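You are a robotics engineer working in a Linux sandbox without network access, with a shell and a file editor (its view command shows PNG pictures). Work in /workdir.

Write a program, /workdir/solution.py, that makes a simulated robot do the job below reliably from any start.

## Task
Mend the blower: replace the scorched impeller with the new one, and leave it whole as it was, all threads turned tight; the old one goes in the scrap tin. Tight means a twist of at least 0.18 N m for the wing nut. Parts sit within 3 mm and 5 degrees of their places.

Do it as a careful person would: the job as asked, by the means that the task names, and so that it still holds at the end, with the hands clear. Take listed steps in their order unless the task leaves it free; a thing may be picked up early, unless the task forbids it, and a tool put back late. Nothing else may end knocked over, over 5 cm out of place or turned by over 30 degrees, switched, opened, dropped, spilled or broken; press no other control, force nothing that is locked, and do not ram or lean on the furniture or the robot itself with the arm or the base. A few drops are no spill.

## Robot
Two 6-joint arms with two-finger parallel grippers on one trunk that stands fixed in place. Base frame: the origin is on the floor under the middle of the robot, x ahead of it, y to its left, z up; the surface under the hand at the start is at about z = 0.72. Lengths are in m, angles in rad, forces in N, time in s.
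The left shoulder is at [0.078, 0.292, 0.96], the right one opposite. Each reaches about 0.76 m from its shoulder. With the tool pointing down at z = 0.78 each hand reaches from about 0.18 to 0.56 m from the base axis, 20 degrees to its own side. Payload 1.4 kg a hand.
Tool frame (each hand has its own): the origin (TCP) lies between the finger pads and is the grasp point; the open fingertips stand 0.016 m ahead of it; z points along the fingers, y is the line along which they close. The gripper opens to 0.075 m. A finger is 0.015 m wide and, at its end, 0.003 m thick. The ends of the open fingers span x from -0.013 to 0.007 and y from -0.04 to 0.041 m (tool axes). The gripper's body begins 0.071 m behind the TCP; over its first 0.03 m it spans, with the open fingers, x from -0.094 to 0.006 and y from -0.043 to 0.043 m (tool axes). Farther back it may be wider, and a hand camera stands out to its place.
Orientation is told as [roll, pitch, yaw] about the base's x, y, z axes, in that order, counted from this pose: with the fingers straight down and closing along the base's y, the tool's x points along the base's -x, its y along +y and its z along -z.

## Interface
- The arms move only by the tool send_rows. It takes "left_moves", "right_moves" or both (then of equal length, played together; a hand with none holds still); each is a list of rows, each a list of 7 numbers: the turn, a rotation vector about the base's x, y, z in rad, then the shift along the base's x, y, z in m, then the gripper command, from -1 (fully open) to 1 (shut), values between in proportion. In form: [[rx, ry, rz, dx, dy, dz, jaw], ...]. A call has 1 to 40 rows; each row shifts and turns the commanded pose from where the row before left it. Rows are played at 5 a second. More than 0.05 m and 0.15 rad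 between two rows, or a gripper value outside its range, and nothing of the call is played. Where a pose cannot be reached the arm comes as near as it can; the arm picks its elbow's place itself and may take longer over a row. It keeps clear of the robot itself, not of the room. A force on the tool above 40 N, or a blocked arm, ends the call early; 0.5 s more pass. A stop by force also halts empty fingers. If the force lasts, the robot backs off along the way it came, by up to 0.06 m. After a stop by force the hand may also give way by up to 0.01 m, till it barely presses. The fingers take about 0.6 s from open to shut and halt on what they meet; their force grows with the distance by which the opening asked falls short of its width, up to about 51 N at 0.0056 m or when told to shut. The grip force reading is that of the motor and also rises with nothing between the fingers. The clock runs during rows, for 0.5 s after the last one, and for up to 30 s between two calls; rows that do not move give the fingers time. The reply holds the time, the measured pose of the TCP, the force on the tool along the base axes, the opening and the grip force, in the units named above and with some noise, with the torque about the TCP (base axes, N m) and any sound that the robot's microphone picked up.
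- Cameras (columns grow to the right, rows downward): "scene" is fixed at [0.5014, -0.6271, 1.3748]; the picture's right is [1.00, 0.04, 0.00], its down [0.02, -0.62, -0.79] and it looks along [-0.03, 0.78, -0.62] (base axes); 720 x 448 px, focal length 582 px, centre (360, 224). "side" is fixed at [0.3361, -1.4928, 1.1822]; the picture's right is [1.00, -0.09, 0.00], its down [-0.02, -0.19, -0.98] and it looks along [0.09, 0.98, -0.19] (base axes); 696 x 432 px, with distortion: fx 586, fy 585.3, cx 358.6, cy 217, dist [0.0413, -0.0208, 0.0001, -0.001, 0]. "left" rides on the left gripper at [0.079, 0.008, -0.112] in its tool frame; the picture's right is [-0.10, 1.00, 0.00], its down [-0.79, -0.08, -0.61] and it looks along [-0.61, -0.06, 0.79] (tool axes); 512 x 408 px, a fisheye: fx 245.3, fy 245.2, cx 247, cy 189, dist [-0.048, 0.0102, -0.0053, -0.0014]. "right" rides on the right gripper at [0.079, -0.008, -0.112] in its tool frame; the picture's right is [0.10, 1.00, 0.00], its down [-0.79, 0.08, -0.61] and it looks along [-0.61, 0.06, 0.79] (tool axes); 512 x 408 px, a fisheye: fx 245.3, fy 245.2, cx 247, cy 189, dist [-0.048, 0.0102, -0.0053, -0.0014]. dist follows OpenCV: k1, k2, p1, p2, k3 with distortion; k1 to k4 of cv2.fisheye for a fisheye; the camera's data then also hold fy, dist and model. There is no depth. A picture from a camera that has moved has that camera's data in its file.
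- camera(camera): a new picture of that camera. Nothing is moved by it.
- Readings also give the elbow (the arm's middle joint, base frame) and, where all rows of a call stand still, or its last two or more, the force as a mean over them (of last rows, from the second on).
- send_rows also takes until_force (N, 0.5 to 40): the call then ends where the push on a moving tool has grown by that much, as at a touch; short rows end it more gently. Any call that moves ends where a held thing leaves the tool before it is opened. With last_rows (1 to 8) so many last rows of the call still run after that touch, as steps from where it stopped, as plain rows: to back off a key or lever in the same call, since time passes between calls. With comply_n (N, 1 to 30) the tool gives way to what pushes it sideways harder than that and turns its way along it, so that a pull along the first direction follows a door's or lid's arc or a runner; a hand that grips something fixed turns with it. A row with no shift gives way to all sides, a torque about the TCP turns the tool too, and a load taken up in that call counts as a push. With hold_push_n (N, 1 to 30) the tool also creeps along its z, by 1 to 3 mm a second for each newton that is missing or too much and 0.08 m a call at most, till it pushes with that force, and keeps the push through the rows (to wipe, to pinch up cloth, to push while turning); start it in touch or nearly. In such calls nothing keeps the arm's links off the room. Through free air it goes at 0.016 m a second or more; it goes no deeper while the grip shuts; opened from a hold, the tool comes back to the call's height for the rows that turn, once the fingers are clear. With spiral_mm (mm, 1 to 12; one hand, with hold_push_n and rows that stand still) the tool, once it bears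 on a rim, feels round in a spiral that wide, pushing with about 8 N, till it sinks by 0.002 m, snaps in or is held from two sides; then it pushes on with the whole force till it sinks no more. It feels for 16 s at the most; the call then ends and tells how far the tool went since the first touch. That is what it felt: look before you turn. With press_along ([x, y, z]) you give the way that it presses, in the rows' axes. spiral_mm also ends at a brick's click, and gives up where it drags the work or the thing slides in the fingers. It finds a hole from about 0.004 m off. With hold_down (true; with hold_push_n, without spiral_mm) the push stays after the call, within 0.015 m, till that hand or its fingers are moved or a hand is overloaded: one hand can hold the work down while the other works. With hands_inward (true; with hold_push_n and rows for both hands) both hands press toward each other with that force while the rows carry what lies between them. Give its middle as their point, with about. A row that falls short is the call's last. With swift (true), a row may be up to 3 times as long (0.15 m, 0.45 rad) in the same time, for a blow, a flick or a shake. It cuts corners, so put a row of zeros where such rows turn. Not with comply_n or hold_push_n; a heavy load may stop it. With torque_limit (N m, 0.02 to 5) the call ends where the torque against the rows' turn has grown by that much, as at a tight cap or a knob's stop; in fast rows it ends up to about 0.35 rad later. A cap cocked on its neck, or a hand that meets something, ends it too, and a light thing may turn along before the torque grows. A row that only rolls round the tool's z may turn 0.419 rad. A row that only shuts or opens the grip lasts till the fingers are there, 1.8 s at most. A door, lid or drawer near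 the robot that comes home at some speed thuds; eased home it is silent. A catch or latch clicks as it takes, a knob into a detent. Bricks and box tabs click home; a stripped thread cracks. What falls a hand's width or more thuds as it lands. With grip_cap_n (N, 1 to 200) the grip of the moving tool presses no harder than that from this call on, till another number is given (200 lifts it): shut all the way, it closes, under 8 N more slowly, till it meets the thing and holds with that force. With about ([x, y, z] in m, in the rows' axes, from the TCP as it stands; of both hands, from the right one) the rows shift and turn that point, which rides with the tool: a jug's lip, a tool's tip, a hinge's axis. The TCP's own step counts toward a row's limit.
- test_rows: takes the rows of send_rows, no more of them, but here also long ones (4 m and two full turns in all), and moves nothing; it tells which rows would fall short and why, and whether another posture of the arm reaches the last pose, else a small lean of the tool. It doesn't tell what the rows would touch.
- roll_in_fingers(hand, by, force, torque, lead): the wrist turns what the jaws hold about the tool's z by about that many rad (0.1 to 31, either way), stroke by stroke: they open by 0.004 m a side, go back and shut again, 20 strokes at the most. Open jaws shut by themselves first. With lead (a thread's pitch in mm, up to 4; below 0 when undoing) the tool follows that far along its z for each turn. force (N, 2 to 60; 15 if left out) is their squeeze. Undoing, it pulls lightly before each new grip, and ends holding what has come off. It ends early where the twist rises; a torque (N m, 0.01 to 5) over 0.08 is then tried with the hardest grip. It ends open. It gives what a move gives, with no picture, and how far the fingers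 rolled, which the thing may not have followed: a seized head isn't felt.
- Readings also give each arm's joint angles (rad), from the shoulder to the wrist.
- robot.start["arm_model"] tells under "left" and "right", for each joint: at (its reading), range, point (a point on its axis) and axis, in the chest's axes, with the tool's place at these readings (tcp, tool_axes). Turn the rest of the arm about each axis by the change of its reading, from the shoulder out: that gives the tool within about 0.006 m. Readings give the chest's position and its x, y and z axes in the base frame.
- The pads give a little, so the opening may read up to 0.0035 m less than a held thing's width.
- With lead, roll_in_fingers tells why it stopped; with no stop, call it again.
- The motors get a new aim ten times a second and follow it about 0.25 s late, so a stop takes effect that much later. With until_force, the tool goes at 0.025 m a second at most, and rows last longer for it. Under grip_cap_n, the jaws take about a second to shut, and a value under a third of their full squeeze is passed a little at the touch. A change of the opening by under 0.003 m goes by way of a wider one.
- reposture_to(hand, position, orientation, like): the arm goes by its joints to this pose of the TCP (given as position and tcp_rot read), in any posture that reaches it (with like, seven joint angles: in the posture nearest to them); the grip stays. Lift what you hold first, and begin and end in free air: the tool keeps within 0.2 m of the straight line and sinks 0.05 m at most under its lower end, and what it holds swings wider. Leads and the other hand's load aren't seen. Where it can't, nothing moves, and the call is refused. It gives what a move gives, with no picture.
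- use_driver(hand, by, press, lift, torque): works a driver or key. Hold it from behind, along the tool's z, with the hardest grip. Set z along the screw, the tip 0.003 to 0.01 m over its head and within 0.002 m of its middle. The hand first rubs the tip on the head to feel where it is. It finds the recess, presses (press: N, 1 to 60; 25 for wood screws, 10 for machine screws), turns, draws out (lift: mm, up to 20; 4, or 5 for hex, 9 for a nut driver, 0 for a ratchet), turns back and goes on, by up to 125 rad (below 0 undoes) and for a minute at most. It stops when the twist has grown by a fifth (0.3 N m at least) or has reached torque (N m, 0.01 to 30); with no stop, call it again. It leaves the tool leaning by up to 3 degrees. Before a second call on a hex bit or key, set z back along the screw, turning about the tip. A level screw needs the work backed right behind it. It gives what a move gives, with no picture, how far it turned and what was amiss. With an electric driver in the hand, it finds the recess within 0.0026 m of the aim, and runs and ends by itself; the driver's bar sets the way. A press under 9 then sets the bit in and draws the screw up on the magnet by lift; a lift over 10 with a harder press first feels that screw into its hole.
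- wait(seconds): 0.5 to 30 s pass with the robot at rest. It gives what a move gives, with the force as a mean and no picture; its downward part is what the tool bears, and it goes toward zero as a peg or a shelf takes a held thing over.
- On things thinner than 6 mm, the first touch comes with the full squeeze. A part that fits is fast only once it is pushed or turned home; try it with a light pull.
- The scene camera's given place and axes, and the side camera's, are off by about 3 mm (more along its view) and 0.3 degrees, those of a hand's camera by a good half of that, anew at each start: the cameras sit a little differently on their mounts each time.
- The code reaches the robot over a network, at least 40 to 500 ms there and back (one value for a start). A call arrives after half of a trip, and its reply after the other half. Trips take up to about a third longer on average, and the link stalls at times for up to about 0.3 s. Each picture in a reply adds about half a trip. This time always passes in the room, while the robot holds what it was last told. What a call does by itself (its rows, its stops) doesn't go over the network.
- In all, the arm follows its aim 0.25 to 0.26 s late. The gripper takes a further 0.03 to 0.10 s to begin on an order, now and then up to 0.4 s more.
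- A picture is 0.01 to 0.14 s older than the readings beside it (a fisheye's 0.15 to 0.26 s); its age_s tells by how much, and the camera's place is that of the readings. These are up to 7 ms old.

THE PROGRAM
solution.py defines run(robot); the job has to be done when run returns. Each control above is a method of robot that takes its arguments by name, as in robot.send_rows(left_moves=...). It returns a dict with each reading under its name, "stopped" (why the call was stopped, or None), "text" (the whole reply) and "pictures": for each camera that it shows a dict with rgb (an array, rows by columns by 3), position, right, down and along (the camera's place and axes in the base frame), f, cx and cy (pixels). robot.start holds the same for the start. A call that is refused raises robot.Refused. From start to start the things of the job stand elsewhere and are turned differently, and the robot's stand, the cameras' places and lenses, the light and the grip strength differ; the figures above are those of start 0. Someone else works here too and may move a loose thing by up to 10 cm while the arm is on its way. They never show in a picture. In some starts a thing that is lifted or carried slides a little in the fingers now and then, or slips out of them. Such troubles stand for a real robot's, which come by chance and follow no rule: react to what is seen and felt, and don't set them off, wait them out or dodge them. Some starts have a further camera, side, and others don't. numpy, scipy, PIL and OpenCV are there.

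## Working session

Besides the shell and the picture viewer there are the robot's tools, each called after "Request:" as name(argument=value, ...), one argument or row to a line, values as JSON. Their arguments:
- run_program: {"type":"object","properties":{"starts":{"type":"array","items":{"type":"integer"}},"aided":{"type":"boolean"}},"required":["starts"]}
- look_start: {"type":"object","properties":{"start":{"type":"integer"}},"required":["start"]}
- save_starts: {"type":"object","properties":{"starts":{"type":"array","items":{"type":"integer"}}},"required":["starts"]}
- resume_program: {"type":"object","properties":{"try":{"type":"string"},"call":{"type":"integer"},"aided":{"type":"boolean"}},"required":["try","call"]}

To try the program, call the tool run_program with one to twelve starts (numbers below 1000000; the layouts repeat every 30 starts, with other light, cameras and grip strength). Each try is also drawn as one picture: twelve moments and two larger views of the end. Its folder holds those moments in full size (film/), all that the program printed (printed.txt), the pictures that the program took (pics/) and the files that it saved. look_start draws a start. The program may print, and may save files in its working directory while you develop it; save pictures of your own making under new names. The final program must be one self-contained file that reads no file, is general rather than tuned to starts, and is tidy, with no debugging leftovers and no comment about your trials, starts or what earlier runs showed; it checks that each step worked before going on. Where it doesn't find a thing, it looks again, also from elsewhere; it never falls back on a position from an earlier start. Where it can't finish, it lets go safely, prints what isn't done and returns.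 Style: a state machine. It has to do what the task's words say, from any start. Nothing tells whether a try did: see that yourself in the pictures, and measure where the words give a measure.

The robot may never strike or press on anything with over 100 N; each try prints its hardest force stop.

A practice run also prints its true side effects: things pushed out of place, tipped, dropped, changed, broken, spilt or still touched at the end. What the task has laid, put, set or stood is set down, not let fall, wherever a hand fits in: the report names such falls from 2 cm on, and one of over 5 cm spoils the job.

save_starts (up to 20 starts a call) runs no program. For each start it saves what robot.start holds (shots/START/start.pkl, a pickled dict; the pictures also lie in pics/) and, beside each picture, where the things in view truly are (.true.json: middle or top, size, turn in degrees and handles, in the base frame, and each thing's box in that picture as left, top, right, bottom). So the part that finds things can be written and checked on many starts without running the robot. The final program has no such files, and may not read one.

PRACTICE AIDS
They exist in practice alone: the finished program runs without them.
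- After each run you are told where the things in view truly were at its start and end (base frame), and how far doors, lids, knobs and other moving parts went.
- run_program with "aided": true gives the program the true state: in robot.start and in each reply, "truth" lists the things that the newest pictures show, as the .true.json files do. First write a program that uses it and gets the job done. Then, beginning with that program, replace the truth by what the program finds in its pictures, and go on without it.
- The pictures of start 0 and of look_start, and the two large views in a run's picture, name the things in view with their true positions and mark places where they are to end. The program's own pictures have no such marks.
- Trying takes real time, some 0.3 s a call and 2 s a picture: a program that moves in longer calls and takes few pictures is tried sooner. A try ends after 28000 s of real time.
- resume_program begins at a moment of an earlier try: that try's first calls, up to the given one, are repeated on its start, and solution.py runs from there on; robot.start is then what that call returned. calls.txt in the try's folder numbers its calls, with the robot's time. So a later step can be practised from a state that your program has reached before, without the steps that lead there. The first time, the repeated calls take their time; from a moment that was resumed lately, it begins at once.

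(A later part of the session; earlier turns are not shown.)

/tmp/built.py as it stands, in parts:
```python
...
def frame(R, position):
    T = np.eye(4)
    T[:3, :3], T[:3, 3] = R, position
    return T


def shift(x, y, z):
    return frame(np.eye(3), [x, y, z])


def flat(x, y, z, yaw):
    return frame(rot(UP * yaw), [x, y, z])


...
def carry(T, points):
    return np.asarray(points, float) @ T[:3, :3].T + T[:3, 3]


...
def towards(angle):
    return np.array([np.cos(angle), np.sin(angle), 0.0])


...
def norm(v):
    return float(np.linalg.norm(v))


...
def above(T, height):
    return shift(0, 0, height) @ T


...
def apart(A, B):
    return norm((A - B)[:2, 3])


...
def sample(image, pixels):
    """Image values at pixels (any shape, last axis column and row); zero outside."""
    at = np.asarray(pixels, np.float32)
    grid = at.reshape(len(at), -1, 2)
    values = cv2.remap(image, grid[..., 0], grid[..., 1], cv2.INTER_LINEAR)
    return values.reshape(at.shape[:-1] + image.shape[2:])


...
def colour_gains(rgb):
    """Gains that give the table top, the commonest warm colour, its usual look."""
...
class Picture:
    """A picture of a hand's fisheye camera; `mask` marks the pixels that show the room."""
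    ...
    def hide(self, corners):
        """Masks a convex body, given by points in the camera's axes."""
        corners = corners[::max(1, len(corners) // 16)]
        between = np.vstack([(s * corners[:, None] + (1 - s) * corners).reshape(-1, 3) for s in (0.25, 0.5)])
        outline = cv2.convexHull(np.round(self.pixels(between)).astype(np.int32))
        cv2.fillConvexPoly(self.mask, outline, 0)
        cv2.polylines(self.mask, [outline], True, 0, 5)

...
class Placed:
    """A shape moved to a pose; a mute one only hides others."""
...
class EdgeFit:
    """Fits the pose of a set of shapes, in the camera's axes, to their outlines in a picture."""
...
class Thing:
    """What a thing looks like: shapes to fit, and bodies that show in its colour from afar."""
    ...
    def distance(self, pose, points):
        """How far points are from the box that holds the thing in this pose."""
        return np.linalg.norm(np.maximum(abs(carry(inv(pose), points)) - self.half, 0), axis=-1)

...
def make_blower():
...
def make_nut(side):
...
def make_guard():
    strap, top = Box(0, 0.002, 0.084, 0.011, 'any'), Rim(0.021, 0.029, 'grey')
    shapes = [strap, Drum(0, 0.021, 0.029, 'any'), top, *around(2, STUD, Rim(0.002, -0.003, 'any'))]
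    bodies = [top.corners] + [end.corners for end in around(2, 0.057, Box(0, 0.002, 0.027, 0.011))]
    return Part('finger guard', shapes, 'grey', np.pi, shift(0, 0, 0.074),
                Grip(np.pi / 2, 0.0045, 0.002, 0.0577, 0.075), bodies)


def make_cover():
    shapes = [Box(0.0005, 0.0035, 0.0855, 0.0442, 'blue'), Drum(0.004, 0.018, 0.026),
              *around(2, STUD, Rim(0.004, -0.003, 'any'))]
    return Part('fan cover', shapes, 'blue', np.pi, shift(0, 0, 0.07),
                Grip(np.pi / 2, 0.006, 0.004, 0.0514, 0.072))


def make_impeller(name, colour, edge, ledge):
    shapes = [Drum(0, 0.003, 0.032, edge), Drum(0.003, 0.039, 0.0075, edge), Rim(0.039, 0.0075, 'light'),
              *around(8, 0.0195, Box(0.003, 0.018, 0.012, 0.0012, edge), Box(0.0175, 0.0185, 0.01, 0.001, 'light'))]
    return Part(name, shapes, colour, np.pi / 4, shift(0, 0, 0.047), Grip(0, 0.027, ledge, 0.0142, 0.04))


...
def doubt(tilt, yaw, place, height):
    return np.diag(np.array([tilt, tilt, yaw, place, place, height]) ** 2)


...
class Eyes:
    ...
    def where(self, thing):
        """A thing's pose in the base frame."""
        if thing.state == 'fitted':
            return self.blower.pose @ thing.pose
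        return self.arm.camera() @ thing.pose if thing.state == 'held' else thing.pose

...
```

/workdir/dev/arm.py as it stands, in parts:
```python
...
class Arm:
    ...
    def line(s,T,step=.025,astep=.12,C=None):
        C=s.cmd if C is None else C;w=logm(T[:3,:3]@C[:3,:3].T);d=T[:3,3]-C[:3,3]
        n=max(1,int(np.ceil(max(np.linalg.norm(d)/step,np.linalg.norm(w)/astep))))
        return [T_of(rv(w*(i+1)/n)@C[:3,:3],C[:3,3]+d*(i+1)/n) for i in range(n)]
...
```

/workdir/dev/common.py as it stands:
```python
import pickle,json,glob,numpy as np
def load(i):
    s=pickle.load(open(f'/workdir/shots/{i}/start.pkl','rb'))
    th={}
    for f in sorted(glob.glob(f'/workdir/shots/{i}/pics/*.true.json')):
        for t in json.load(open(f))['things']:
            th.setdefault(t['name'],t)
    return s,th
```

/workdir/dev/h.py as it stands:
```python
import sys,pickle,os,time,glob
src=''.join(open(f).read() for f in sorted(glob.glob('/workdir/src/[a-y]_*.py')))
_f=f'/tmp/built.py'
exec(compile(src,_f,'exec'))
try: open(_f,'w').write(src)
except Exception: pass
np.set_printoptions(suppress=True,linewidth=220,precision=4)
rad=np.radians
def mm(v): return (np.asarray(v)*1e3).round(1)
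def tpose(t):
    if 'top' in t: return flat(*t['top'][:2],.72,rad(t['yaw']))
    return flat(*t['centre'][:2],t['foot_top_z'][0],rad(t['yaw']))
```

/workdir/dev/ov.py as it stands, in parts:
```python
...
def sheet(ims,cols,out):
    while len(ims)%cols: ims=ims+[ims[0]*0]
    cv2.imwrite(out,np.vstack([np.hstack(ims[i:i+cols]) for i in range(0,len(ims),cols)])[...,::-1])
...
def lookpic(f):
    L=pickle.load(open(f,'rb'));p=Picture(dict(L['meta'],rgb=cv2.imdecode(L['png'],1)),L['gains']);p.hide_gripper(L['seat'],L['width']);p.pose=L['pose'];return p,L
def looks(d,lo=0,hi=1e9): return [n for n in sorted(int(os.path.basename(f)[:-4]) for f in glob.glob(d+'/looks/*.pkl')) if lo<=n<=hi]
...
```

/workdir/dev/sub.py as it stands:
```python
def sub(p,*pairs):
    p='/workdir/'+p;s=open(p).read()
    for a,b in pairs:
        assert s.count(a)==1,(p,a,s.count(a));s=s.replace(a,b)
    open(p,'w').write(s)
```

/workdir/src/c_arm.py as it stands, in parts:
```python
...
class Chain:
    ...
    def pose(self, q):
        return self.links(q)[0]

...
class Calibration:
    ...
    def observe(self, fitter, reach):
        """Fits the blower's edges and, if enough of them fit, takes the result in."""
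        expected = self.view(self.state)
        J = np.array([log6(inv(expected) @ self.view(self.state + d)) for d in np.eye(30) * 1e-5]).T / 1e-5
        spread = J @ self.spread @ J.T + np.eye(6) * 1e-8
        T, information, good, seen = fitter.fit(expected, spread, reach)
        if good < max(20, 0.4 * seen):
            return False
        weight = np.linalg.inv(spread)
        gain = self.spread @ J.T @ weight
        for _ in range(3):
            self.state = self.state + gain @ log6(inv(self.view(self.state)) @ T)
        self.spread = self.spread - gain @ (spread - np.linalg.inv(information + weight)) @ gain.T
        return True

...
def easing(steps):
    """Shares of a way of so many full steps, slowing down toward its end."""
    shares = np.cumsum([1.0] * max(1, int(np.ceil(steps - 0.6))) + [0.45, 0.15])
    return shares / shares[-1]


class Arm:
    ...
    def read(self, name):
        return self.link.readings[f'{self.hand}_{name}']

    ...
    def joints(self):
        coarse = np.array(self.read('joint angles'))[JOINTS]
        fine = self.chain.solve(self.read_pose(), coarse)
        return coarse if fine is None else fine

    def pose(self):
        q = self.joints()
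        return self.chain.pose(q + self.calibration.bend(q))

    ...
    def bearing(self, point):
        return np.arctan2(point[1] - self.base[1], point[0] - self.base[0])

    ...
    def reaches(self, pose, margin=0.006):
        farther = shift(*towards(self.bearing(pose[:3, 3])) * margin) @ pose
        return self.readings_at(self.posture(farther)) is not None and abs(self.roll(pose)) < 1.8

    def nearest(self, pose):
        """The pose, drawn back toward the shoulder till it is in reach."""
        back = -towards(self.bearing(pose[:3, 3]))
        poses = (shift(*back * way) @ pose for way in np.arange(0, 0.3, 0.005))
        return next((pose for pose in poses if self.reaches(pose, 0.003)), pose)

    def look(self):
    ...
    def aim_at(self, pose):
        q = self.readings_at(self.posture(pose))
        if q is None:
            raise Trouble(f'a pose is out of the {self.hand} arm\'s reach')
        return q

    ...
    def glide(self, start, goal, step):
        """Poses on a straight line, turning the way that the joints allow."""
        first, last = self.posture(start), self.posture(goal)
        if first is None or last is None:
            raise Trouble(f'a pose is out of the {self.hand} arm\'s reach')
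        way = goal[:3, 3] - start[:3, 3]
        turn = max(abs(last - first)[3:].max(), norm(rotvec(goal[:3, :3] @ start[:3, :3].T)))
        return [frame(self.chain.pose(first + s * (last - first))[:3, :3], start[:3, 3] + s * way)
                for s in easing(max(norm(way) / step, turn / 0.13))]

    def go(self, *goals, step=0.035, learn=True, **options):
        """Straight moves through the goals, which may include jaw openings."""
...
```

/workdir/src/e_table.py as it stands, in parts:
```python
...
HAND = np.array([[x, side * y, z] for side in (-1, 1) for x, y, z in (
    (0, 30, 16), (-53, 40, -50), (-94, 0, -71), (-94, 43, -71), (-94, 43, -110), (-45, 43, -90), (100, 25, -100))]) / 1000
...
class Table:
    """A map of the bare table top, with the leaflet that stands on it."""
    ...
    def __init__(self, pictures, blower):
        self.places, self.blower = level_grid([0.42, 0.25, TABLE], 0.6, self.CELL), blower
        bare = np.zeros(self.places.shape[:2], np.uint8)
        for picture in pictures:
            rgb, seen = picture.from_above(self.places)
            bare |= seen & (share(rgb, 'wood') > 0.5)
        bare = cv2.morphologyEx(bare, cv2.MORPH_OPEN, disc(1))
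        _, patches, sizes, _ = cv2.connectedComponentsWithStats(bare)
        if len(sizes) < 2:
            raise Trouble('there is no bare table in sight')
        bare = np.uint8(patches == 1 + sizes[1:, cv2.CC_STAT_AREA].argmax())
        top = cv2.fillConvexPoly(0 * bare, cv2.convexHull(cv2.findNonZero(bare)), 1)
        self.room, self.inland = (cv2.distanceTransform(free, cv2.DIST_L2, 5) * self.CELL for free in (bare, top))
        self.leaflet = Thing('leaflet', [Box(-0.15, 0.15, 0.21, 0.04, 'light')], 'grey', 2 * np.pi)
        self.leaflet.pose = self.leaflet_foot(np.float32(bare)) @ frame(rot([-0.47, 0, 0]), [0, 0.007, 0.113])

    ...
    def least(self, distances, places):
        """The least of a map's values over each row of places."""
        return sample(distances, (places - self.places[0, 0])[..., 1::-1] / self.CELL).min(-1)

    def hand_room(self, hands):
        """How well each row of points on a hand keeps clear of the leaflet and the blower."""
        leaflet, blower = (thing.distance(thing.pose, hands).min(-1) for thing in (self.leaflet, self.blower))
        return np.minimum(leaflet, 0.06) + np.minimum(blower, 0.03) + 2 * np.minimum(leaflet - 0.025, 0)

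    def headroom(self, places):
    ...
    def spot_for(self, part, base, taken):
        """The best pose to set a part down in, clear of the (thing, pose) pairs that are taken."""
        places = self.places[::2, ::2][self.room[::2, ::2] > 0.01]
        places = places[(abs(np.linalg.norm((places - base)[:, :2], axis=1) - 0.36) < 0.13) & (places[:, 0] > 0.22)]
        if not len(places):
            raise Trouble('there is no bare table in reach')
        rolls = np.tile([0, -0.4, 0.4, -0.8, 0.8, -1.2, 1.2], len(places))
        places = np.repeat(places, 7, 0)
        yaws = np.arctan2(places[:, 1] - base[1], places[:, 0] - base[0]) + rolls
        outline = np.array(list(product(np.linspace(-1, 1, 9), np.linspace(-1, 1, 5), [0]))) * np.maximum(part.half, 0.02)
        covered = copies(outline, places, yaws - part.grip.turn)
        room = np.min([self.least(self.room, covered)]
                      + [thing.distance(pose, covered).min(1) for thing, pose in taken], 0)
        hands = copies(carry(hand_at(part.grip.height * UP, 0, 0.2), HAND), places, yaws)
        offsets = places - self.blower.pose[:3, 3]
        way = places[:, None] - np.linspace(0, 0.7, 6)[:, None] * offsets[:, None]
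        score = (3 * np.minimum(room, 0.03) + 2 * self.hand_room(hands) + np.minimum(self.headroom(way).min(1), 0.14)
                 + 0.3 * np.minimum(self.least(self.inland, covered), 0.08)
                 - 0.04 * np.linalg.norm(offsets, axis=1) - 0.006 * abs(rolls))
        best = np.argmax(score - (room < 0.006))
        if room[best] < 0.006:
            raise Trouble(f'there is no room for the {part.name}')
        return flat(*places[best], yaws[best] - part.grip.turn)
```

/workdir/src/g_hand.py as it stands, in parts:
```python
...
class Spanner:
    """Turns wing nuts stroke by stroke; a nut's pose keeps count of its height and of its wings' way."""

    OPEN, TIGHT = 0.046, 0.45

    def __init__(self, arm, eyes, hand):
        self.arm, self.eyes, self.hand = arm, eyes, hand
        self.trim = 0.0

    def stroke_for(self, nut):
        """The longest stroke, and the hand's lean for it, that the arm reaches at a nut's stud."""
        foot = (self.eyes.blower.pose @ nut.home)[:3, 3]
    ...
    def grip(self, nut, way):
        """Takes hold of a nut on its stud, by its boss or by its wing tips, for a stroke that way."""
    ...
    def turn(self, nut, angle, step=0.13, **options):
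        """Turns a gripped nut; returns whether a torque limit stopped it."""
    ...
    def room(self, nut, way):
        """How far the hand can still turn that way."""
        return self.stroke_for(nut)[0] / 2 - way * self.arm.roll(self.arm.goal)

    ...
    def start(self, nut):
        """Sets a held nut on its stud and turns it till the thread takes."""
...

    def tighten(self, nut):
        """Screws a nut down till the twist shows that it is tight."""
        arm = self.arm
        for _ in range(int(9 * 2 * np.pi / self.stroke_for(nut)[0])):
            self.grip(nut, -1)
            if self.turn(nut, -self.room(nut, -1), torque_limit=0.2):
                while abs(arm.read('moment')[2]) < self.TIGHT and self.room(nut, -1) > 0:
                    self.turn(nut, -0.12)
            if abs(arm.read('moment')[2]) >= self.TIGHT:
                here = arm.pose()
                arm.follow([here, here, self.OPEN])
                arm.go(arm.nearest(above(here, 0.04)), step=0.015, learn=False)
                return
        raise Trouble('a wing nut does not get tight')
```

View /tmp/a.png

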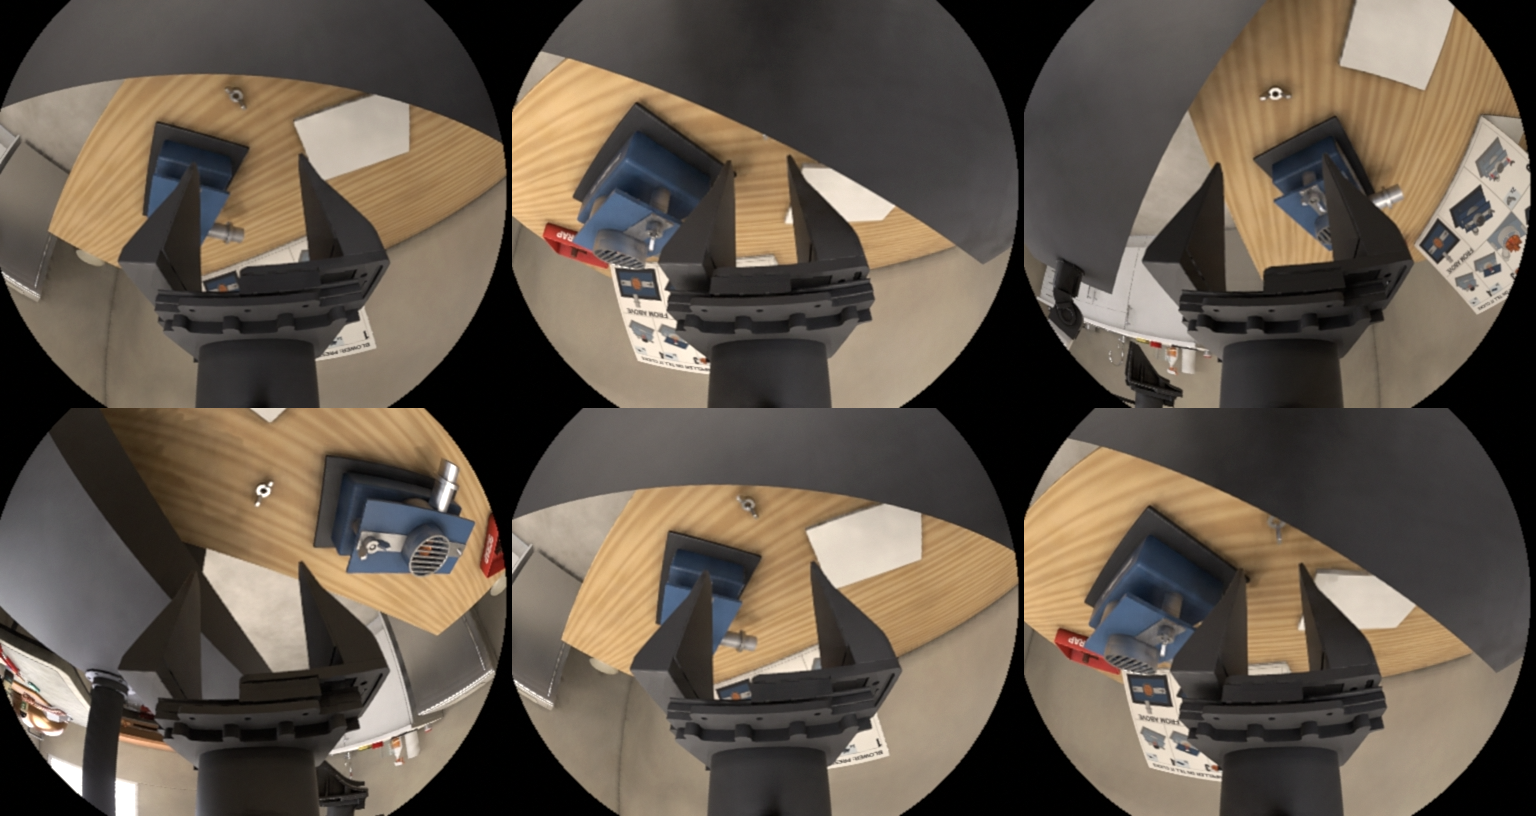

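```bash
cd /workdir/dev; python -c "
from h import *
a=cv2.imread('../runs/020_start15/film/11_1484s.png');print(a.shape)
from common import load
s,th=load(15)
b=np.asarray(s['pictures']['scene']['rgb'])[...,::-1]
print(s['pictures'].keys())
s0,_=load(0)
c=np.asarray(s0['pictures']['side']['rgb'])[...,::-1]
H=600
r=lambda x:cv2.resize(x,(int(x.shape[1]*H/x.shape[0]),H),interpolation=cv2.INTER_CUBIC)
cv2.imwrite('/tmp/a.png',np.hstack([r(a),r(c)]))
"
```

```text
(400, 640, 3)
dict_keys(['scene', 'right', 'left', 'side'])
```

View /tmp/a.png

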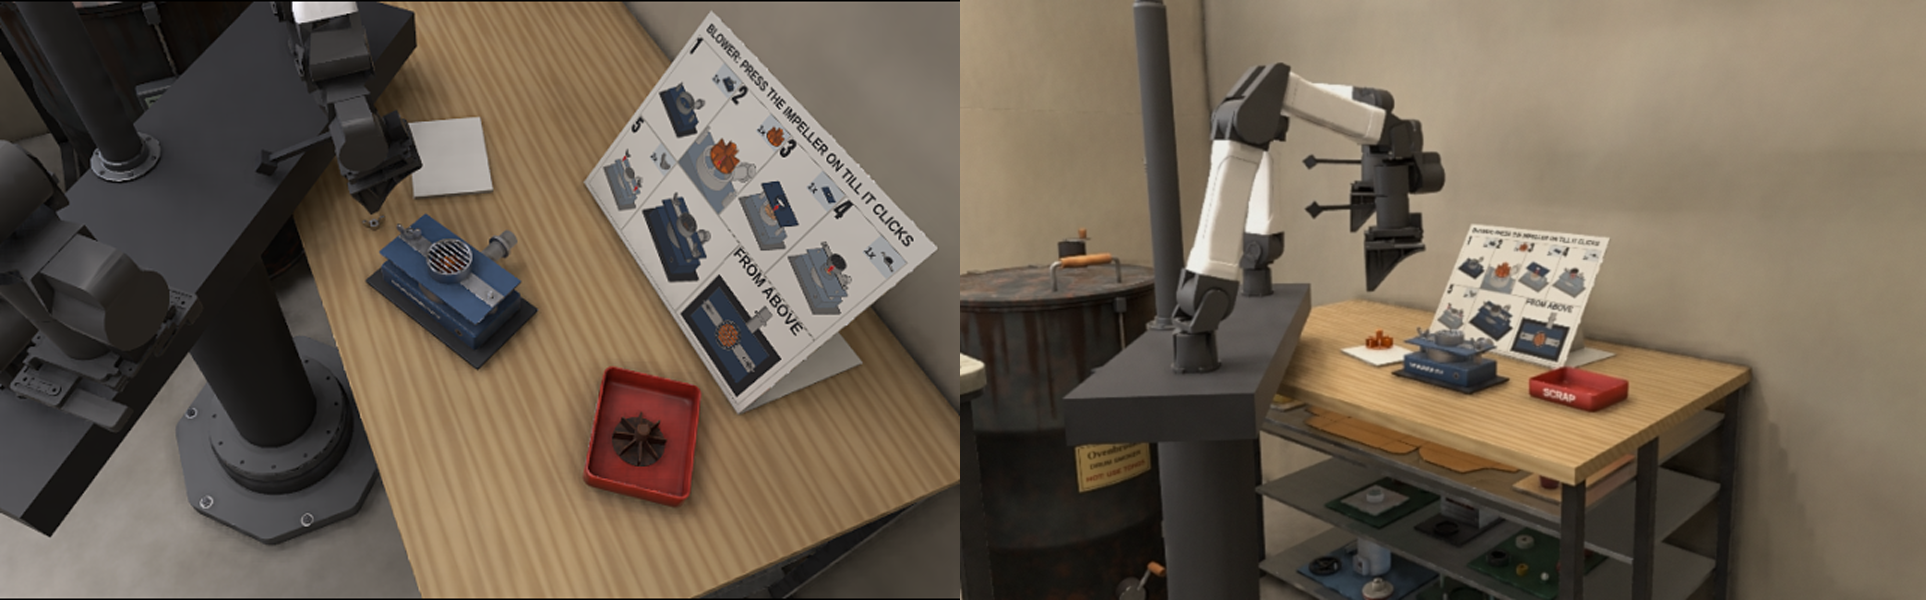

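```bash
cd /workdir/dev; python -c "
from h import *
from common import load
s,_=load(0);c=s['pictures']['side']
K=np.array([[c['f'],0,c['cx']],[0,c['fy'],c['cy']],[0,0,1]]);R=np.array([c['right'],c['down'],c['along']]).T;P=np.array(c['position'])
def ray(u,v):
    n=cv2.undistortPoints(np.array([[[u,v]]],float),K,np.array(c['dist']))[0,0];return R@[*n,1]
k=600/432
a=ray((1255-960)/k,395/k);b=ray((1310-960)/k,284/k);lo=ray((1252-960)/k,440/k);back=ray((1065-960)/k,397/k)
for Y in (.4,.43,.45,.47,.5):
    f=lambda r,y:P+r*(y-P[1])/r[1]
    print(Y,f(a,-Y).round(3),f(b,Y).round(3),f(lo,-Y).round(3),f(back,-Y).round(3))
print(s['arm_model']['left']['point'])
"; grep -h -E "spot|Trouble" ../runs/020_start1[2-5]/out.txt | head -30; cat lay.py | head -40
```

```text
0.4 [ 0.156 -0.4    0.844] [0.161 0.4   0.862] [ 0.149 -0.4    0.78 ] [-0.091 -0.4    0.849]
0.43 [ 0.161 -0.43   0.854] [0.158 0.43  0.857] [ 0.154 -0.43   0.791] [-0.079 -0.43   0.858]
0.45 [ 0.164 -0.45   0.86 ] [0.156 0.45  0.853] [ 0.158 -0.45   0.798] [-0.071 -0.45   0.865]
0.47 [ 0.167 -0.47   0.866] [0.155 0.47  0.85 ] [ 0.161 -0.47   0.806] [-0.063 -0.47   0.871]
0.5 [ 0.172 -0.5    0.875] [0.152 0.5   0.845] [ 0.166 -0.5    0.817] [-0.051 -0.5    0.88 ]
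[[0.06, 0.3, -0.0409], [0.0783, 0.2918, 0.0], [0.0783, 0.2918, 0.0], [0.0951, 0.2843, 0.2634], [0.3226, 0.1829, 0.3033], [0.3588, 0.1668, 0.2294], [0.3228, 0.1828, 0.194]]
[48 97]    spot fan cover [230. 570.] -32
[48 97]    spot finger guard [230. 700.] -23
[48 97]    spot wing nut [450. 270.] -4
[48 97]    spot wing nut [520. 230.] -32
Trouble: a pose is out of the left arm's reach.
Trouble: a pose is out of the left arm's reach.
Trouble: a pose is out of the left arm's reach.
Trouble: a pose is out of the left arm's reach.
Trouble: a pose is out of the left arm's reach.
Trouble: a pose is out of the left arm's reach.
Trouble: a pose is out of the left arm's reach.
Trouble: a pose is out of the left arm's reach.
Trouble: a pose is out of the left arm's reach.
Trouble: a pose is out of the left arm's reach.
[48 91]    spot fan cover [380. 510.] -57
[48 91]    spot finger guard [230. 510.] -62
[48 91]    spot wing nut [440. 210.] -13
[48 91]    spot wing nut [230. 120.] -115
Trouble: the wing nut is not where it was.
Trouble: the wing nut is not where it was.
Trouble: the wing nut is not where it was.
Trouble: the wing nut is not where it was.
Trouble: the wing nut is not where it was.
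from h import *
from common import load
from ov import sheet
ims=[]
for i in range(30):
    s,th=load(i);im=np.full((270,250,3),255,np.uint8)
    P=lambda p:(int((0.85-p[1])*190),int(255-p[0]*250*.95))
    P=lambda p:(int((0.85-p[1])*200),int(250-p[0]*200))
    def box(t,sx,sy,col,c=None):
        T=flat(*(c or t.get('centre',t.get('top')))[:2],0,rad(t['yaw']));cv2.polylines(im,[np.array([P(carry(T,[a*sx/2,b*sy/2,0])) for a,b in((1,1),(1,-1),(-1,-1),(-1,1))])],True,col,1)
    for n,col in(('leaflet',(0,0,0)),('spares board',(0,160,0)),('blue fan cover',(0,0,255))):
        if n in th: box(th[n],*th[n]['size'][:2],col)
    if 'scrap tin' in th: box(th['scrap tin'],.15,.12,(255,0,0))
    if 'impeller' in th: cv2.circle(im,P(th['impeller']['centre']),6,(255,128,0),-1)
    cv2.circle(im,P([.06,.3]),3,(0,0,0),-1)
    for r in(.25,.5): cv2.circle(im,P([.06,.3]),int(r*200),(200,200,200),1)
    cv2.putText(im,str(i),(3,15),0,.5,(0,0,0));cv2.rectangle(im,(0,0),(249,269),(0,0,0));ims.append(im[30:])if 0 else ims.append(im)
    L=th.get('leaflet');B=th['blue fan cover']
    if L:
        TL=flat(*L['centre'][:2],0,rad(L['yaw']));f=lambda p:mm(carry(inv(TL),[*p[:2],0])[:2]+[0,.0965]).astype(int)
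        print(i,L['size'],'yaw',L['yaw'],'blower',f(B['centre']),'tin',f(th['scrap tin'].get('top',th['scrap tin'].get('centre'))),'imp',f(th['impeller']['centre']) if 'impeller' in th else None,'base',f([.06,.3]))
sheet(ims,6,'/tmp/lay.png')
```

```bash
cd /workdir/dev; python -c "
from h import *
from common import load
s,th=load(15)
for n,t in th.items(): print(n,{k:v for k,v in t.items() if k not in('name','box')})
"; cat ../runs/020_start12/printed.txt | head -20; tail -5 ../runs/020_start12/calls.txt
```

```text
blower body {'centre': [0.402, 0.07, 0.762], 'size': [0.21, 0.162, 0.084], 'yaw': -18.0, 'tilt': 0, 'foot_top_z': [0.72, 0.804]}
blue fan cover {'centre': [0.396, 0.052, 0.799], 'size': [0.17, 0.088, 0.018], 'yaw': -18.0, 'tilt': 0, 'foot_top_z': [0.79, 0.808]}
finger guard {'centre': [0.396, 0.052, 0.804], 'size': [0.168, 0.058, 0.021], 'yaw': -18.0, 'tilt': 0, 'foot_top_z': [0.794, 0.815]}
impeller {'centre': [0.327, 0.375, 0.744], 'size': [0.064, 0.064, 0.039], 'yaw': 44.0, 'tilt': 9, 'foot_top_z': [0.719, 0.77]}
wing nut {'centre': [0.328, 0.075, 0.805], 'size': [0.034, 0.014, 0.018], 'yaw': -18.0, 'tilt': 0, 'foot_top_z': [0.796, 0.814]}
scorched impeller {'centre': [0.396, 0.052, 0.787], 'size': [0.064, 0.064, 0.039], 'yaw': -18.0, 'tilt': 0, 'foot_top_z': [0.767, 0.806]}
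scrap tin {'top': [0.696, -0.048, 0.724], 'size': [0.144, 0.114], 'yaw': -81.0}
spares board {'centre': [0.282, 0.291, 0.724], 'size': [0.16, 0.12, 0.008], 'yaw': -60.0, 'tilt': 0, 'foot_top_z': [0.72, 0.728]}
914 1764.5 s send_rows
915 1766.1 s send_rows
916 1767.9 s send_rows
917 1770.0 s send_rows
918 1774.0 s send_rows
```

```bash
cd /workdir/dev; cat > t7.py <<'E'
from ov import *
rng=np.random.default_rng(0)
parts={'fan cover':make_cover(),'finger guard':make_guard(),'wing nut':make_nut(1),'scorched impeller':make_impeller('o','brown','any',None),'new impeller':make_impeller('o','orange','orange',None)}
res=[]
for d in ['../runs/020_start12','../runs/020_start15','../runs/019_start8']:
  for n in looks(d,40)[::2]:
    p,L=lookpic(f'{d}/looks/{n}.pkl');sh=make_blower().shapes;held=''
    if apart(L['tool'],L['B'])>.12: continue
    for nm,st,T in L['parts']:
        if st=='fitted': sh=sh+[Placed(T,s,mute=nm!='fan cover') for s in parts[nm].shapes]
        if st=='held':
            held=nm
            for s in parts[nm].shapes: p.hide(carry(T,s.corners))
    f=EdgeFit(p,sh);C=inv(L['tool']@L['seat']);sp=doubt(.008,.008,.002,.0015)
    a=f.fit(C@L['B'],sp,30);w=rng.uniform(0,6.3);r=rng.uniform(.012,.08)
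    b=f.fit(C@L['B']@flat(r*np.cos(w),r*np.sin(w),0,rng.normal()*.1),sp,30)
    res.append((d[-2:],n,held,a.good,a.seen,b.good,b.seen,r,apart(inv(C)@b.pose,L['B'])))
A=np.array([x[3:] for x in res])
print(len(A),'true ratio pct',np.percentile(A[:,0]/A[:,1],[0,2,5,10,50]),'good',np.percentile(A[:,0],[0,2,5,10,50]))
w=A[:,5]>.005
print('false ratio pct',np.percentile((A[:,2]/A[:,3])[w],[50,75,90,95,100]),w.mean())
for x in sorted(res,key=lambda x:x[3]/x[4])[:12]: print(x[:3],np.round(x[3:],3))
E
time python t7.py
```

```text
122 true ratio pct [0.1699 0.3777 0.4683 0.4862 0.7471] good [ 69.1452  78.153   89.5655  96.6768 169.3648]
false ratio pct [0.0922 0.2001 0.3192 0.448  0.789 ] 0.819672131147541
('15', 562, '') [ 74.773 440.     42.662 440.      0.016   0.024]
('12', 531, '') [130.749 435.     27.032 422.      0.077   0.068]
('15', 541, 'fan cover') [ 69.145 187.     63.923 186.      0.017   0.001]
('15', 519, 'fan cover') [ 72.277 186.      8.482 105.      0.051   0.05 ]
('12', 132, '') [111.61  244.     30.924 237.      0.071   0.063]
('12', 151, '') [113.01  243.     51.434 250.      0.041   0.025]
('t8', 98, '') [115.196 246.      8.279 238.      0.034   0.023]
('15', 587, 'finger guard') [106.115 226.     14.328 252.      0.039   0.033]
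('t8', 141, '') [115.733 246.     75.595 246.      0.018   0.005]
('12', 108, '') [115.417 243.     24.998 244.      0.014   0.011]
('t8', 186, '') [118.379 249.     17.508 179.      0.027   0.023]
('12', 91, '') [116.236 243.      9.051 192.      0.067   0.069]
real	0m44.914s
user	0m43.780s
sys	0m0.663s
```

```bash
cd /workdir/dev; cat > t8.py <<'E'
from ov import *
from common import load
ims=[]
for i in (1,3,6,9,11,17,22,24,28):
    s,th=load(i);c=s['pictures']['scene'];im=np.array(c['rgb'])[...,:3].copy();R=np.array([c['right'],c['down'],c['along']]);P=np.array(c['position'])
    f=lambda p:tuple(int(v) for v in (lambda q:q[:2]/q[2]*c['f']+[c['cx'],c['cy']])(R@(np.array(p)-P)))
    for a,b in(((.16,-.43,.856),(.16,.43,.856)),((.16,-.43,.79),(.16,.43,.79)),((.16,.43,.79),(.16,.43,.856)),((.16,.43,.856),(-.08,.43,.856))): cv2.line(im,f(a),f(b),(0,255,0),1)
    ims.append(cv2.resize(im,(520,325),interpolation=cv2.INTER_AREA))
sheet(ims,3,'/tmp/a.png')
E
python t8.py
```

```text
(no output)
```

View /tmp/a.png

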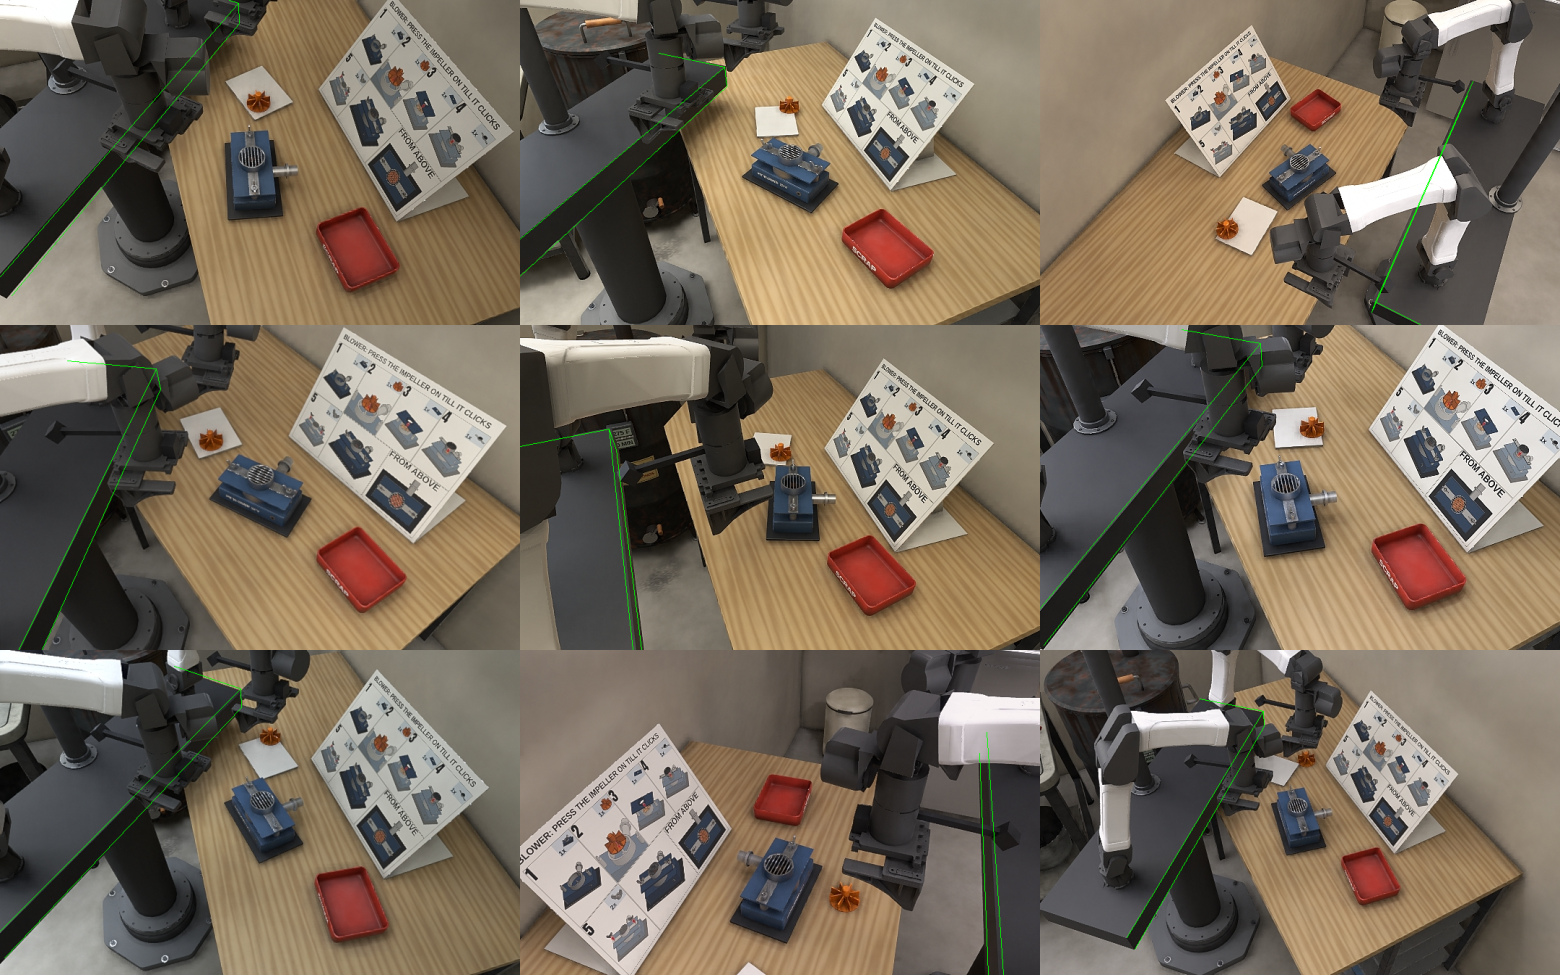

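```bash
cd /workdir/dev; python - <<'E'
from sub import sub
sub('src/c_arm.py',
("""        return [frame(self.chain.pose(first + s * (last - first))[:3, :3], start[:3, 3] + s * way)
                for s in easing(max(norm(way) / step, turn / 0.13))]
""","""        poses = [frame(self.chain.pose(first + s * (last - first))[:3, :3], start[:3, 3] + s * way)
                 for s in easing(max(norm(way) / step, turn / 0.13))]
        return [self.nearest(pose, 0) for pose in poses[:-1]] + [goal]
"""),
("""    def nearest(self, pose):
        \"\"\"The pose, drawn back toward the shoulder till it is in reach.\"\"\"
        back = -towards(self.bearing(pose[:3, 3]))
        poses = (shift(*back * way) @ pose for way in np.arange(0, 0.3, 0.005))
        return next((pose for pose in poses if self.reaches(pose, 0.003)), pose)
""","""    def nearest(self, pose, margin=0.003):
        \"\"\"The pose, moved straight toward or away from the shoulder till it is in reach.\"\"\"
        way = towards(self.bearing(pose[:3, 3])) * (-1 if apart(pose, shift(*self.base)) > 0.28 else 1)
        poses = (shift(*way * length) @ pose for length in 0.25 * np.linspace(0, 1, 16) ** 2)
        return next((pose for pose in poses if self.reaches(pose, margin)), pose)
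"""),
("if good < max(20, 0.4 * seen):","if good < max(30, 0.33 * seen):"))
sub('src/e_table.py',
("""        self.leaflet = Thing(""","""        self.beam = Thing('robot\\'s cross-beam', [Box(-0.12, 0.12, 0.12, 0.43, 'dark')], 'grey', np.pi)
        self.beam.pose = shift(0.04, 0, TABLE + 0.11)
        self.leaflet = Thing("""),
("""keeps clear of the leaflet and the blower.\"\"\"
        leaflet, blower = (thing.distance(thing.pose, hands).min(-1) for thing in (self.leaflet, self.blower))
        return np.minimum(leaflet, 0.06) + np.minimum(blower, 0.03) + 2 * np.minimum(leaflet - 0.025, 0)
""","""keeps clear of the leaflet, the blower and the robot.\"\"\"
        leaflet, blower, beam = (thing.distance(thing.pose, hands).min(-1)
                                 for thing in (self.leaflet, self.blower, self.beam))
        return (np.minimum(leaflet, 0.06) + np.minimum(blower, 0.03)
                + 2 * np.minimum(leaflet - 0.025, 0) + 3 * np.minimum(beam - 0.025, 0))
"""),
("""                 + 0.3 * np.minimum(self.least(self.inland, covered), 0.08)
""","""                 + 0.3 * np.minimum(self.least(self.inland, covered), 0.08)
                 + np.minimum(self.beam.distance(self.beam.pose, way).min(1) - part.half[0], 0.05)
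"""))
sub('src/g_hand.py',
("""    def tighten(self, nut):""","""    def draws_tight(self, nut):
        \"\"\"Turns a gripped nut on in short steps; returns whether two twists running show that it is tight.\"\"\"
        twists = []
        while self.room(nut, -1) > 0 and (len(twists) < 2 or max(twists[-2:]) > 0.2):
            self.turn(nut, -0.12)
            twists.append(abs(self.arm.read('moment')[2]))
            if len(twists) > 1 and min(twists[-2:]) >= self.TIGHT:
                return True
        return False

    def tighten(self, nut):"""),
("""            if self.turn(nut, -self.room(nut, -1), torque_limit=0.2):
                while abs(arm.read('moment')[2]) < self.TIGHT and self.room(nut, -1) > 0:
                    self.turn(nut, -0.12)
            if abs(arm.read('moment')[2]) >= self.TIGHT:
                here = arm.pose()
                arm.follow([here, here, self.OPEN])
                arm.go(arm.nearest(above(here, 0.04)), step=0.015, learn=False)
                return
""","""            while self.room(nut, -1) > 0.1 and self.turn(nut, -self.room(nut, -1), torque_limit=0.2):
                if self.draws_tight(nut):
                    here = arm.pose()
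                    arm.follow([here, here, self.OPEN])
                    arm.go(arm.nearest(above(here, 0.04)), step=0.015, learn=False)
                    return
"""),
("OPEN, TIGHT = 0.046, 0.45","OPEN, TIGHT = 0.046, 0.4"))
E
cat > mock.py <<'E'
# kinematic dry run
from ov import *
from common import load
import traceback
class Scene:
    def __init__(s,c,gains): s.c=c;s.rgb=np.float32(c['rgb'])[...,:3];s.rgb=s.rgb*colour_gains(s.rgb)
    def from_above(s,g):
        c=s.c;q=(g-np.array(c['position']))@np.array([c['right'],c['down'],c['along']]).T;at=q[...,:2]/np.maximum(q[...,2:],1e-3)*c['f']+[c['cx'],c['cy']]
        return sample(s.rgb,at),sample(np.ones(s.rgb.shape[:2],np.float32),at)>.99
class Rob:
    class Refused(Exception): pass
    def __init__(s,start): s.start=start
def dry(i,verbose=False):
    s,th=load(i);job=Job(Rob(s));arm,eyes,hand,sp=job.arm,job.eyes,job.hand,job.spanner
    S=dict(q=arm.joints(),w=.075,path=[],rows=0);arm.trail*=0
    B=tpose(th['blue fan cover']);B[2,3]=TABLE;LF=flat(*th['leaflet']['centre'][:2],TABLE,rad(th['leaflet']['yaw'])) if 'leaflet' in th else None
    arm.joints=lambda:S['q'];arm.read=lambda n:{'width':S['w'],'moment':[0,0,.6]}[n]
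    def follow(steps,learn=False,**o):
        for st in steps:
            S['rows']+=1
            if np.ndim(st):
                q=arm.aim_at(st);S['jump']=max(S.get('jump',0),abs(q-S['q'])[:3].max());S['q']=q;arm.goal=st;h=eyes.held();S['path'].append((st,h and eyes.where(h),h,job.state.__name__,len(job.steps)))
            else: S['w']=st if st>0 else job.steps[0][0].grip.width
        return 'torque_limit' in o and job.steps[0][0].pose[2,3]<.0765
    arm.follow=follow;arm.settle=lambda g,*a:follow([g]);arm.descend=lambda g,*a:(arm.go(above(g,-.002),g),setattr(job.link,'heard','snap'),0.0)[2]
    eyes.look=lambda:None;eyes.find=lambda t:0.0;arm.calibration.feel=lambda *a:None
    def see(*a,**k): eyes.blower.pose=B;return True
    eyes.see_blower=see
    imp=th.get('impeller');T={eyes.blower:B,eyes.tin:tpose(th['scrap tin']),eyes.new:tpose(imp) if imp else flat(.3,.35,TABLE,0)}
    eyes.candidates=lambda p,t,*a:[T[t]]
    def cf():
        return sp.arm.pose()[2,3]>0 and job.steps[0][1]=='on the table'
    sp.comes_free=cf
    pics=[Scene(s['pictures']['scene'],1)]+[Picture(s['pictures'][k],colour_gains(np.float32(s['pictures'][k]['rgb']))) for k in('left','right')]
    init=Table.__init__;foot=Table.leaflet_foot
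    Table.__init__=lambda t,p,b:init(t,pics,b)
    if LF is not None: Table.leaflet_foot=lambda t,b:LF
    job.state=job.calibrate;msg=''
    import builtins;pr=builtins.print;builtins.print=lambda *a,**k:None
    try:
        while job.state: job.state=job.state()
    except Trouble as e: msg=f'{job.state.__name__} {len(job.steps)} {e} '+' '.join(x.name for x in traceback.extract_tb(e.__traceback__)[1:])
    finally: Table.__init__=init;Table.leaflet_foot=foot;builtins.print=pr
    t=eyes.table;r=[]
    if t:
        beam=Thing('b',[Box(-.033,.033,.12,.43,'x')],'',1);bp=shift(.04,0,.823)
        for th_,pose in((t.leaflet,t.leaflet.pose),(beam,bp)):
            r.append(min((th_.distance(pose,carry(p,HAND)).min(),st,n) for p,hp,h,st,n in S['path']))
            r.append(min([(th_.distance(pose,carry(hp,h.corners)).min(),st,n) for p,hp,h,st,n in S['path'] if h] or [(9,'',0)]))
    print(i,S['rows'],round(S['jump'],2),[(int(a*1e3),b[:4],c) for a,b,c in r],[tuple((p.spot[:2,3]*100).round().astype(int).tolist()) for p in eyes.parts if p.spot is not None],msg)
if __name__=='__main__':
    for i in (map(int,sys.argv[1:]) if len(sys.argv)>1 else range(30)): dry(i)
E
time python mock.py
```

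```text
0 3052 0.3 [(51, 'take', 3), (42, 'deli', 7), (41, 'take', 5), (93, 'deli', 2)] [(32, 49), (43, 32), (26, 9), (26, 18)] deliver 2 a wing nut does not get tight deliver tighten
1 3043 0.22 [(66, 'deli', 10), (57, 'deli', 7), (44, 'take', 5), (74, 'deli', 3)] [(32, 46), (28, 61), (44, 24), (52, 17)] deliver 2 a wing nut does not get tight deliver tighten
2 2711 0.18 [(60, 'deli', 10), (65, 'deli', 4), (29, 'take', 5), (67, 'deli', 4)] [(30, 54), (30, 69), (38, 30), (44, 25)] deliver 2 a wing nut does not get tight deliver tighten
3 2819 0.44 [(83, 'take', 5), (76, 'take', 5), (41, 'deli', 9), (116, 'deli', 4)] [(23, 60), (27, 70), (31, 30), (29, 21)] deliver 2 a wing nut does not get tight deliver tighten
4 2720 0.19 [(65, 'take', 4), (38, 'deli', 7), (44, 'take', 3), (136, 'deli', 3)] [(45, 47), (30, 52), (49, 33), (38, 3)] deliver 2 a wing nut does not get tight deliver tighten
5 3100 0.23 [(63, 'take', 5), (62, 'take', 5), (54, 'take', 5), (44, 'deli', 4)] [(30, 30), (27, 56), (41, 5), (30, 19)] deliver 2 a wing nut does not get tight deliver tighten
6 2642 0.35 [(150, 'deli', 6), (117, 'deli', 6), (70, 'deli', 9), (182, 'deli', 2)] [(45, 37), (38, -7), (36, 28), (43, 51)] deliver 2 a wing nut does not get tight deliver tighten
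7 2807 0.2 [(50, 'take', 5), (41, 'take', 5), (26, 'deli', 10), (59, 'deli', 4)] [(32, 48), (50, 19), (36, 23), (23, 14)] deliver 2 a wing nut does not get tight deliver tighten
8 2718 0.2 [(54, 'take', 3), (16, 'deli', 7), (21, 'deli', 9), (78, 'deli', 5)] [(53, 17), (40, 28), (24, 54), (26, 45)] deliver 2 a wing nut does not get tight deliver tighten
9 2722 0.22 [(70, 'take', 2), (63, 'deli', 8), (37, 'take', 5), (127, 'deli', 5)] [(41, 47), (39, 63), (45, 33), (38, 2)] deliver 2 a wing nut does not get tight deliver tighten
10 2761 0.2 [(62, 'take', 3), (37, 'deli', 8), (34, 'take', 10), (59, 'deli', 4)] [(31, 43), (43, 27), (51, 18), (28, 58)] deliver 2 a wing nut does not get tight deliver tighten
11 3144 0.46 [(128, 'take', 5), (93, 'deli', 6), (82, 'deli', 10), (158, 'deli', 4)] [(38, 23), (42, 43), (42, -3), (35, 1)] deliver 2 a wing nut does not get tight deliver tighten
12 2734 0.17 [(59, 'take', 4), (9, 'deli', 7), (34, 'take', 10), (40, 'deli', 4)] [(26, 56), (43, 31), (52, 20), (25, 43)] deliver 2 a wing nut does not get tight deliver tighten
13 3157 0.25 [(57, 'deli', 6), (54, 'deli', 7), (25, 'deli', 10), (62, 'deli', 2)] [(36, 47), (43, 20), (23, 13), (28, 17)] deliver 2 a wing nut does not get tight deliver tighten
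14 2794 0.25 [(75, 'take', 2), (60, 'deli', 3), (29, 'take', 5), (34, 'deli', 5)] [(31, 48), (34, 62), (40, 28), (39, -6)] deliver 2 a wing nut does not get tight deliver tighten
15 2738 0.2 [(61, 'take', 3), (36, 'deli', 8), (27, 'deli', 10), (109, 'deli', 10)] [(38, 50), (42, 27), (48, 20), (28, 45)] deliver 2 a wing nut does not get tight deliver tighten
16 3145 0.24 [(48, 'deli', 6), (57, 'deli', 6), (27, 'deli', 10), (93, 'deli', 2)] [(34, 52), (35, 67), (26, 17), (29, 42)] deliver 2 a wing nut does not get tight deliver tighten
17 3052 0.2 [(81, 'deli', 6), (69, 'deli', 7), (68, 'take', 10), (143, 'deli', 7)] [(38, 46), (38, 64), (50, 13), (44, 20)] deliver 2 a wing nut does not get tight deliver tighten
18 3161 0.21 [(66, 'deli', 10), (58, 'deli', 3), (28, 'take', 3), (41, 'deli', 3)] [(51, 14), (28, 52), (25, 17), (42, 25)] deliver 2 a wing nut does not get tight deliver tighten
19 3084 0.23 [(58, 'deli', 6), (57, 'deli', 7), (25, 'take', 3), (60, 'deli', 4)] [(28, 54), (30, 15), (38, -1), (31, 2)] deliver 2 a wing nut does not get tight deliver tighten
20 2726 0.17 [(79, 'deli', 6), (55, 'deli', 3), (23, 'take', 2), (108, 'deli', 2)] [(35, 51), (40, 62), (28, 0), (35, -7)] deliver 2 a wing nut does not get tight deliver tighten
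21 2740 0.48 [(38, 'deli', 6), (4, 'deli', 7), (27, 'deli', 9), (40, 'deli', 3)] [(42, 22), (25, 46), (23, 14), (24, 7)] deliver 2 a wing nut does not get tight deliver tighten
22 2872 0.18 [(69, 'deli', 6), (43, 'deli', 4), (18, 'deli', 10), (50, 'deli', 4)] [(30, 58), (40, -4), (26, 74), (28, 23)] deliver 2 a wing nut does not get tight deliver tighten
23 2736 0.18 [(47, 'deli', 6), (11, 'deli', 4), (43, 'deli', 9), (79, 'deli', 10)] [(37, 50), (35, -8), (25, 10), (25, 45)] deliver 2 a wing nut does not get tight deliver tighten
24 1580 0.42 [(180, 'take', 10), (166, 'take', 7), (100, 'deli', 7), (175, 'deli', 7)] [(38, 30), (41, 52), (41, -2), (37, -7)] deliver 5 a pose is out of the left arm's reach deliver fit travel travel go glide
25 2727 0.21 [(63, 'deli', 10), (9, 'deli', 7), (25, 'deli', 9), (61, 'deli', 3)] [(44, 24), (28, 44), (23, 13), (53, 17)] deliver 2 a wing nut does not get tight deliver tighten
26 2701 0.19 [(62, 'take', 3), (7, 'deli', 8), (37, 'take', 5), (47, 'deli', 4)] [(31, 53), (40, 28), (25, 11), (26, 4)] deliver 2 a wing nut does not get tight deliver tighten
27 3057 0.25 [(73, 'deli', 6), (42, 'deli', 8), (24, 'take', 2), (82, 'deli', 2)] [(35, 43), (42, 21), (25, 9), (38, 29)] deliver 2 a wing nut does not get tight deliver tighten
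28 2716 0.2 [(31, 'deli', 4), (16, 'deli', 7), (23, 'deli', 9), (65, 'deli', 7)] [(38, 57), (36, 27), (27, 46), (24, 5)] deliver 2 a wing nut does not get tight deliver tighten
29 2744 0.17 [(66, 'take', 3), (32, 'deli', 8), (43, 'take', 5), (106, 'deli', 7)] [(34, 57), (40, 34), (46, 24), (53, 20)] deliver 2 a wing nut does not get tight deliver tighten
real	3m8.261s
user	3m4.962s
sys	0m1.756s
```

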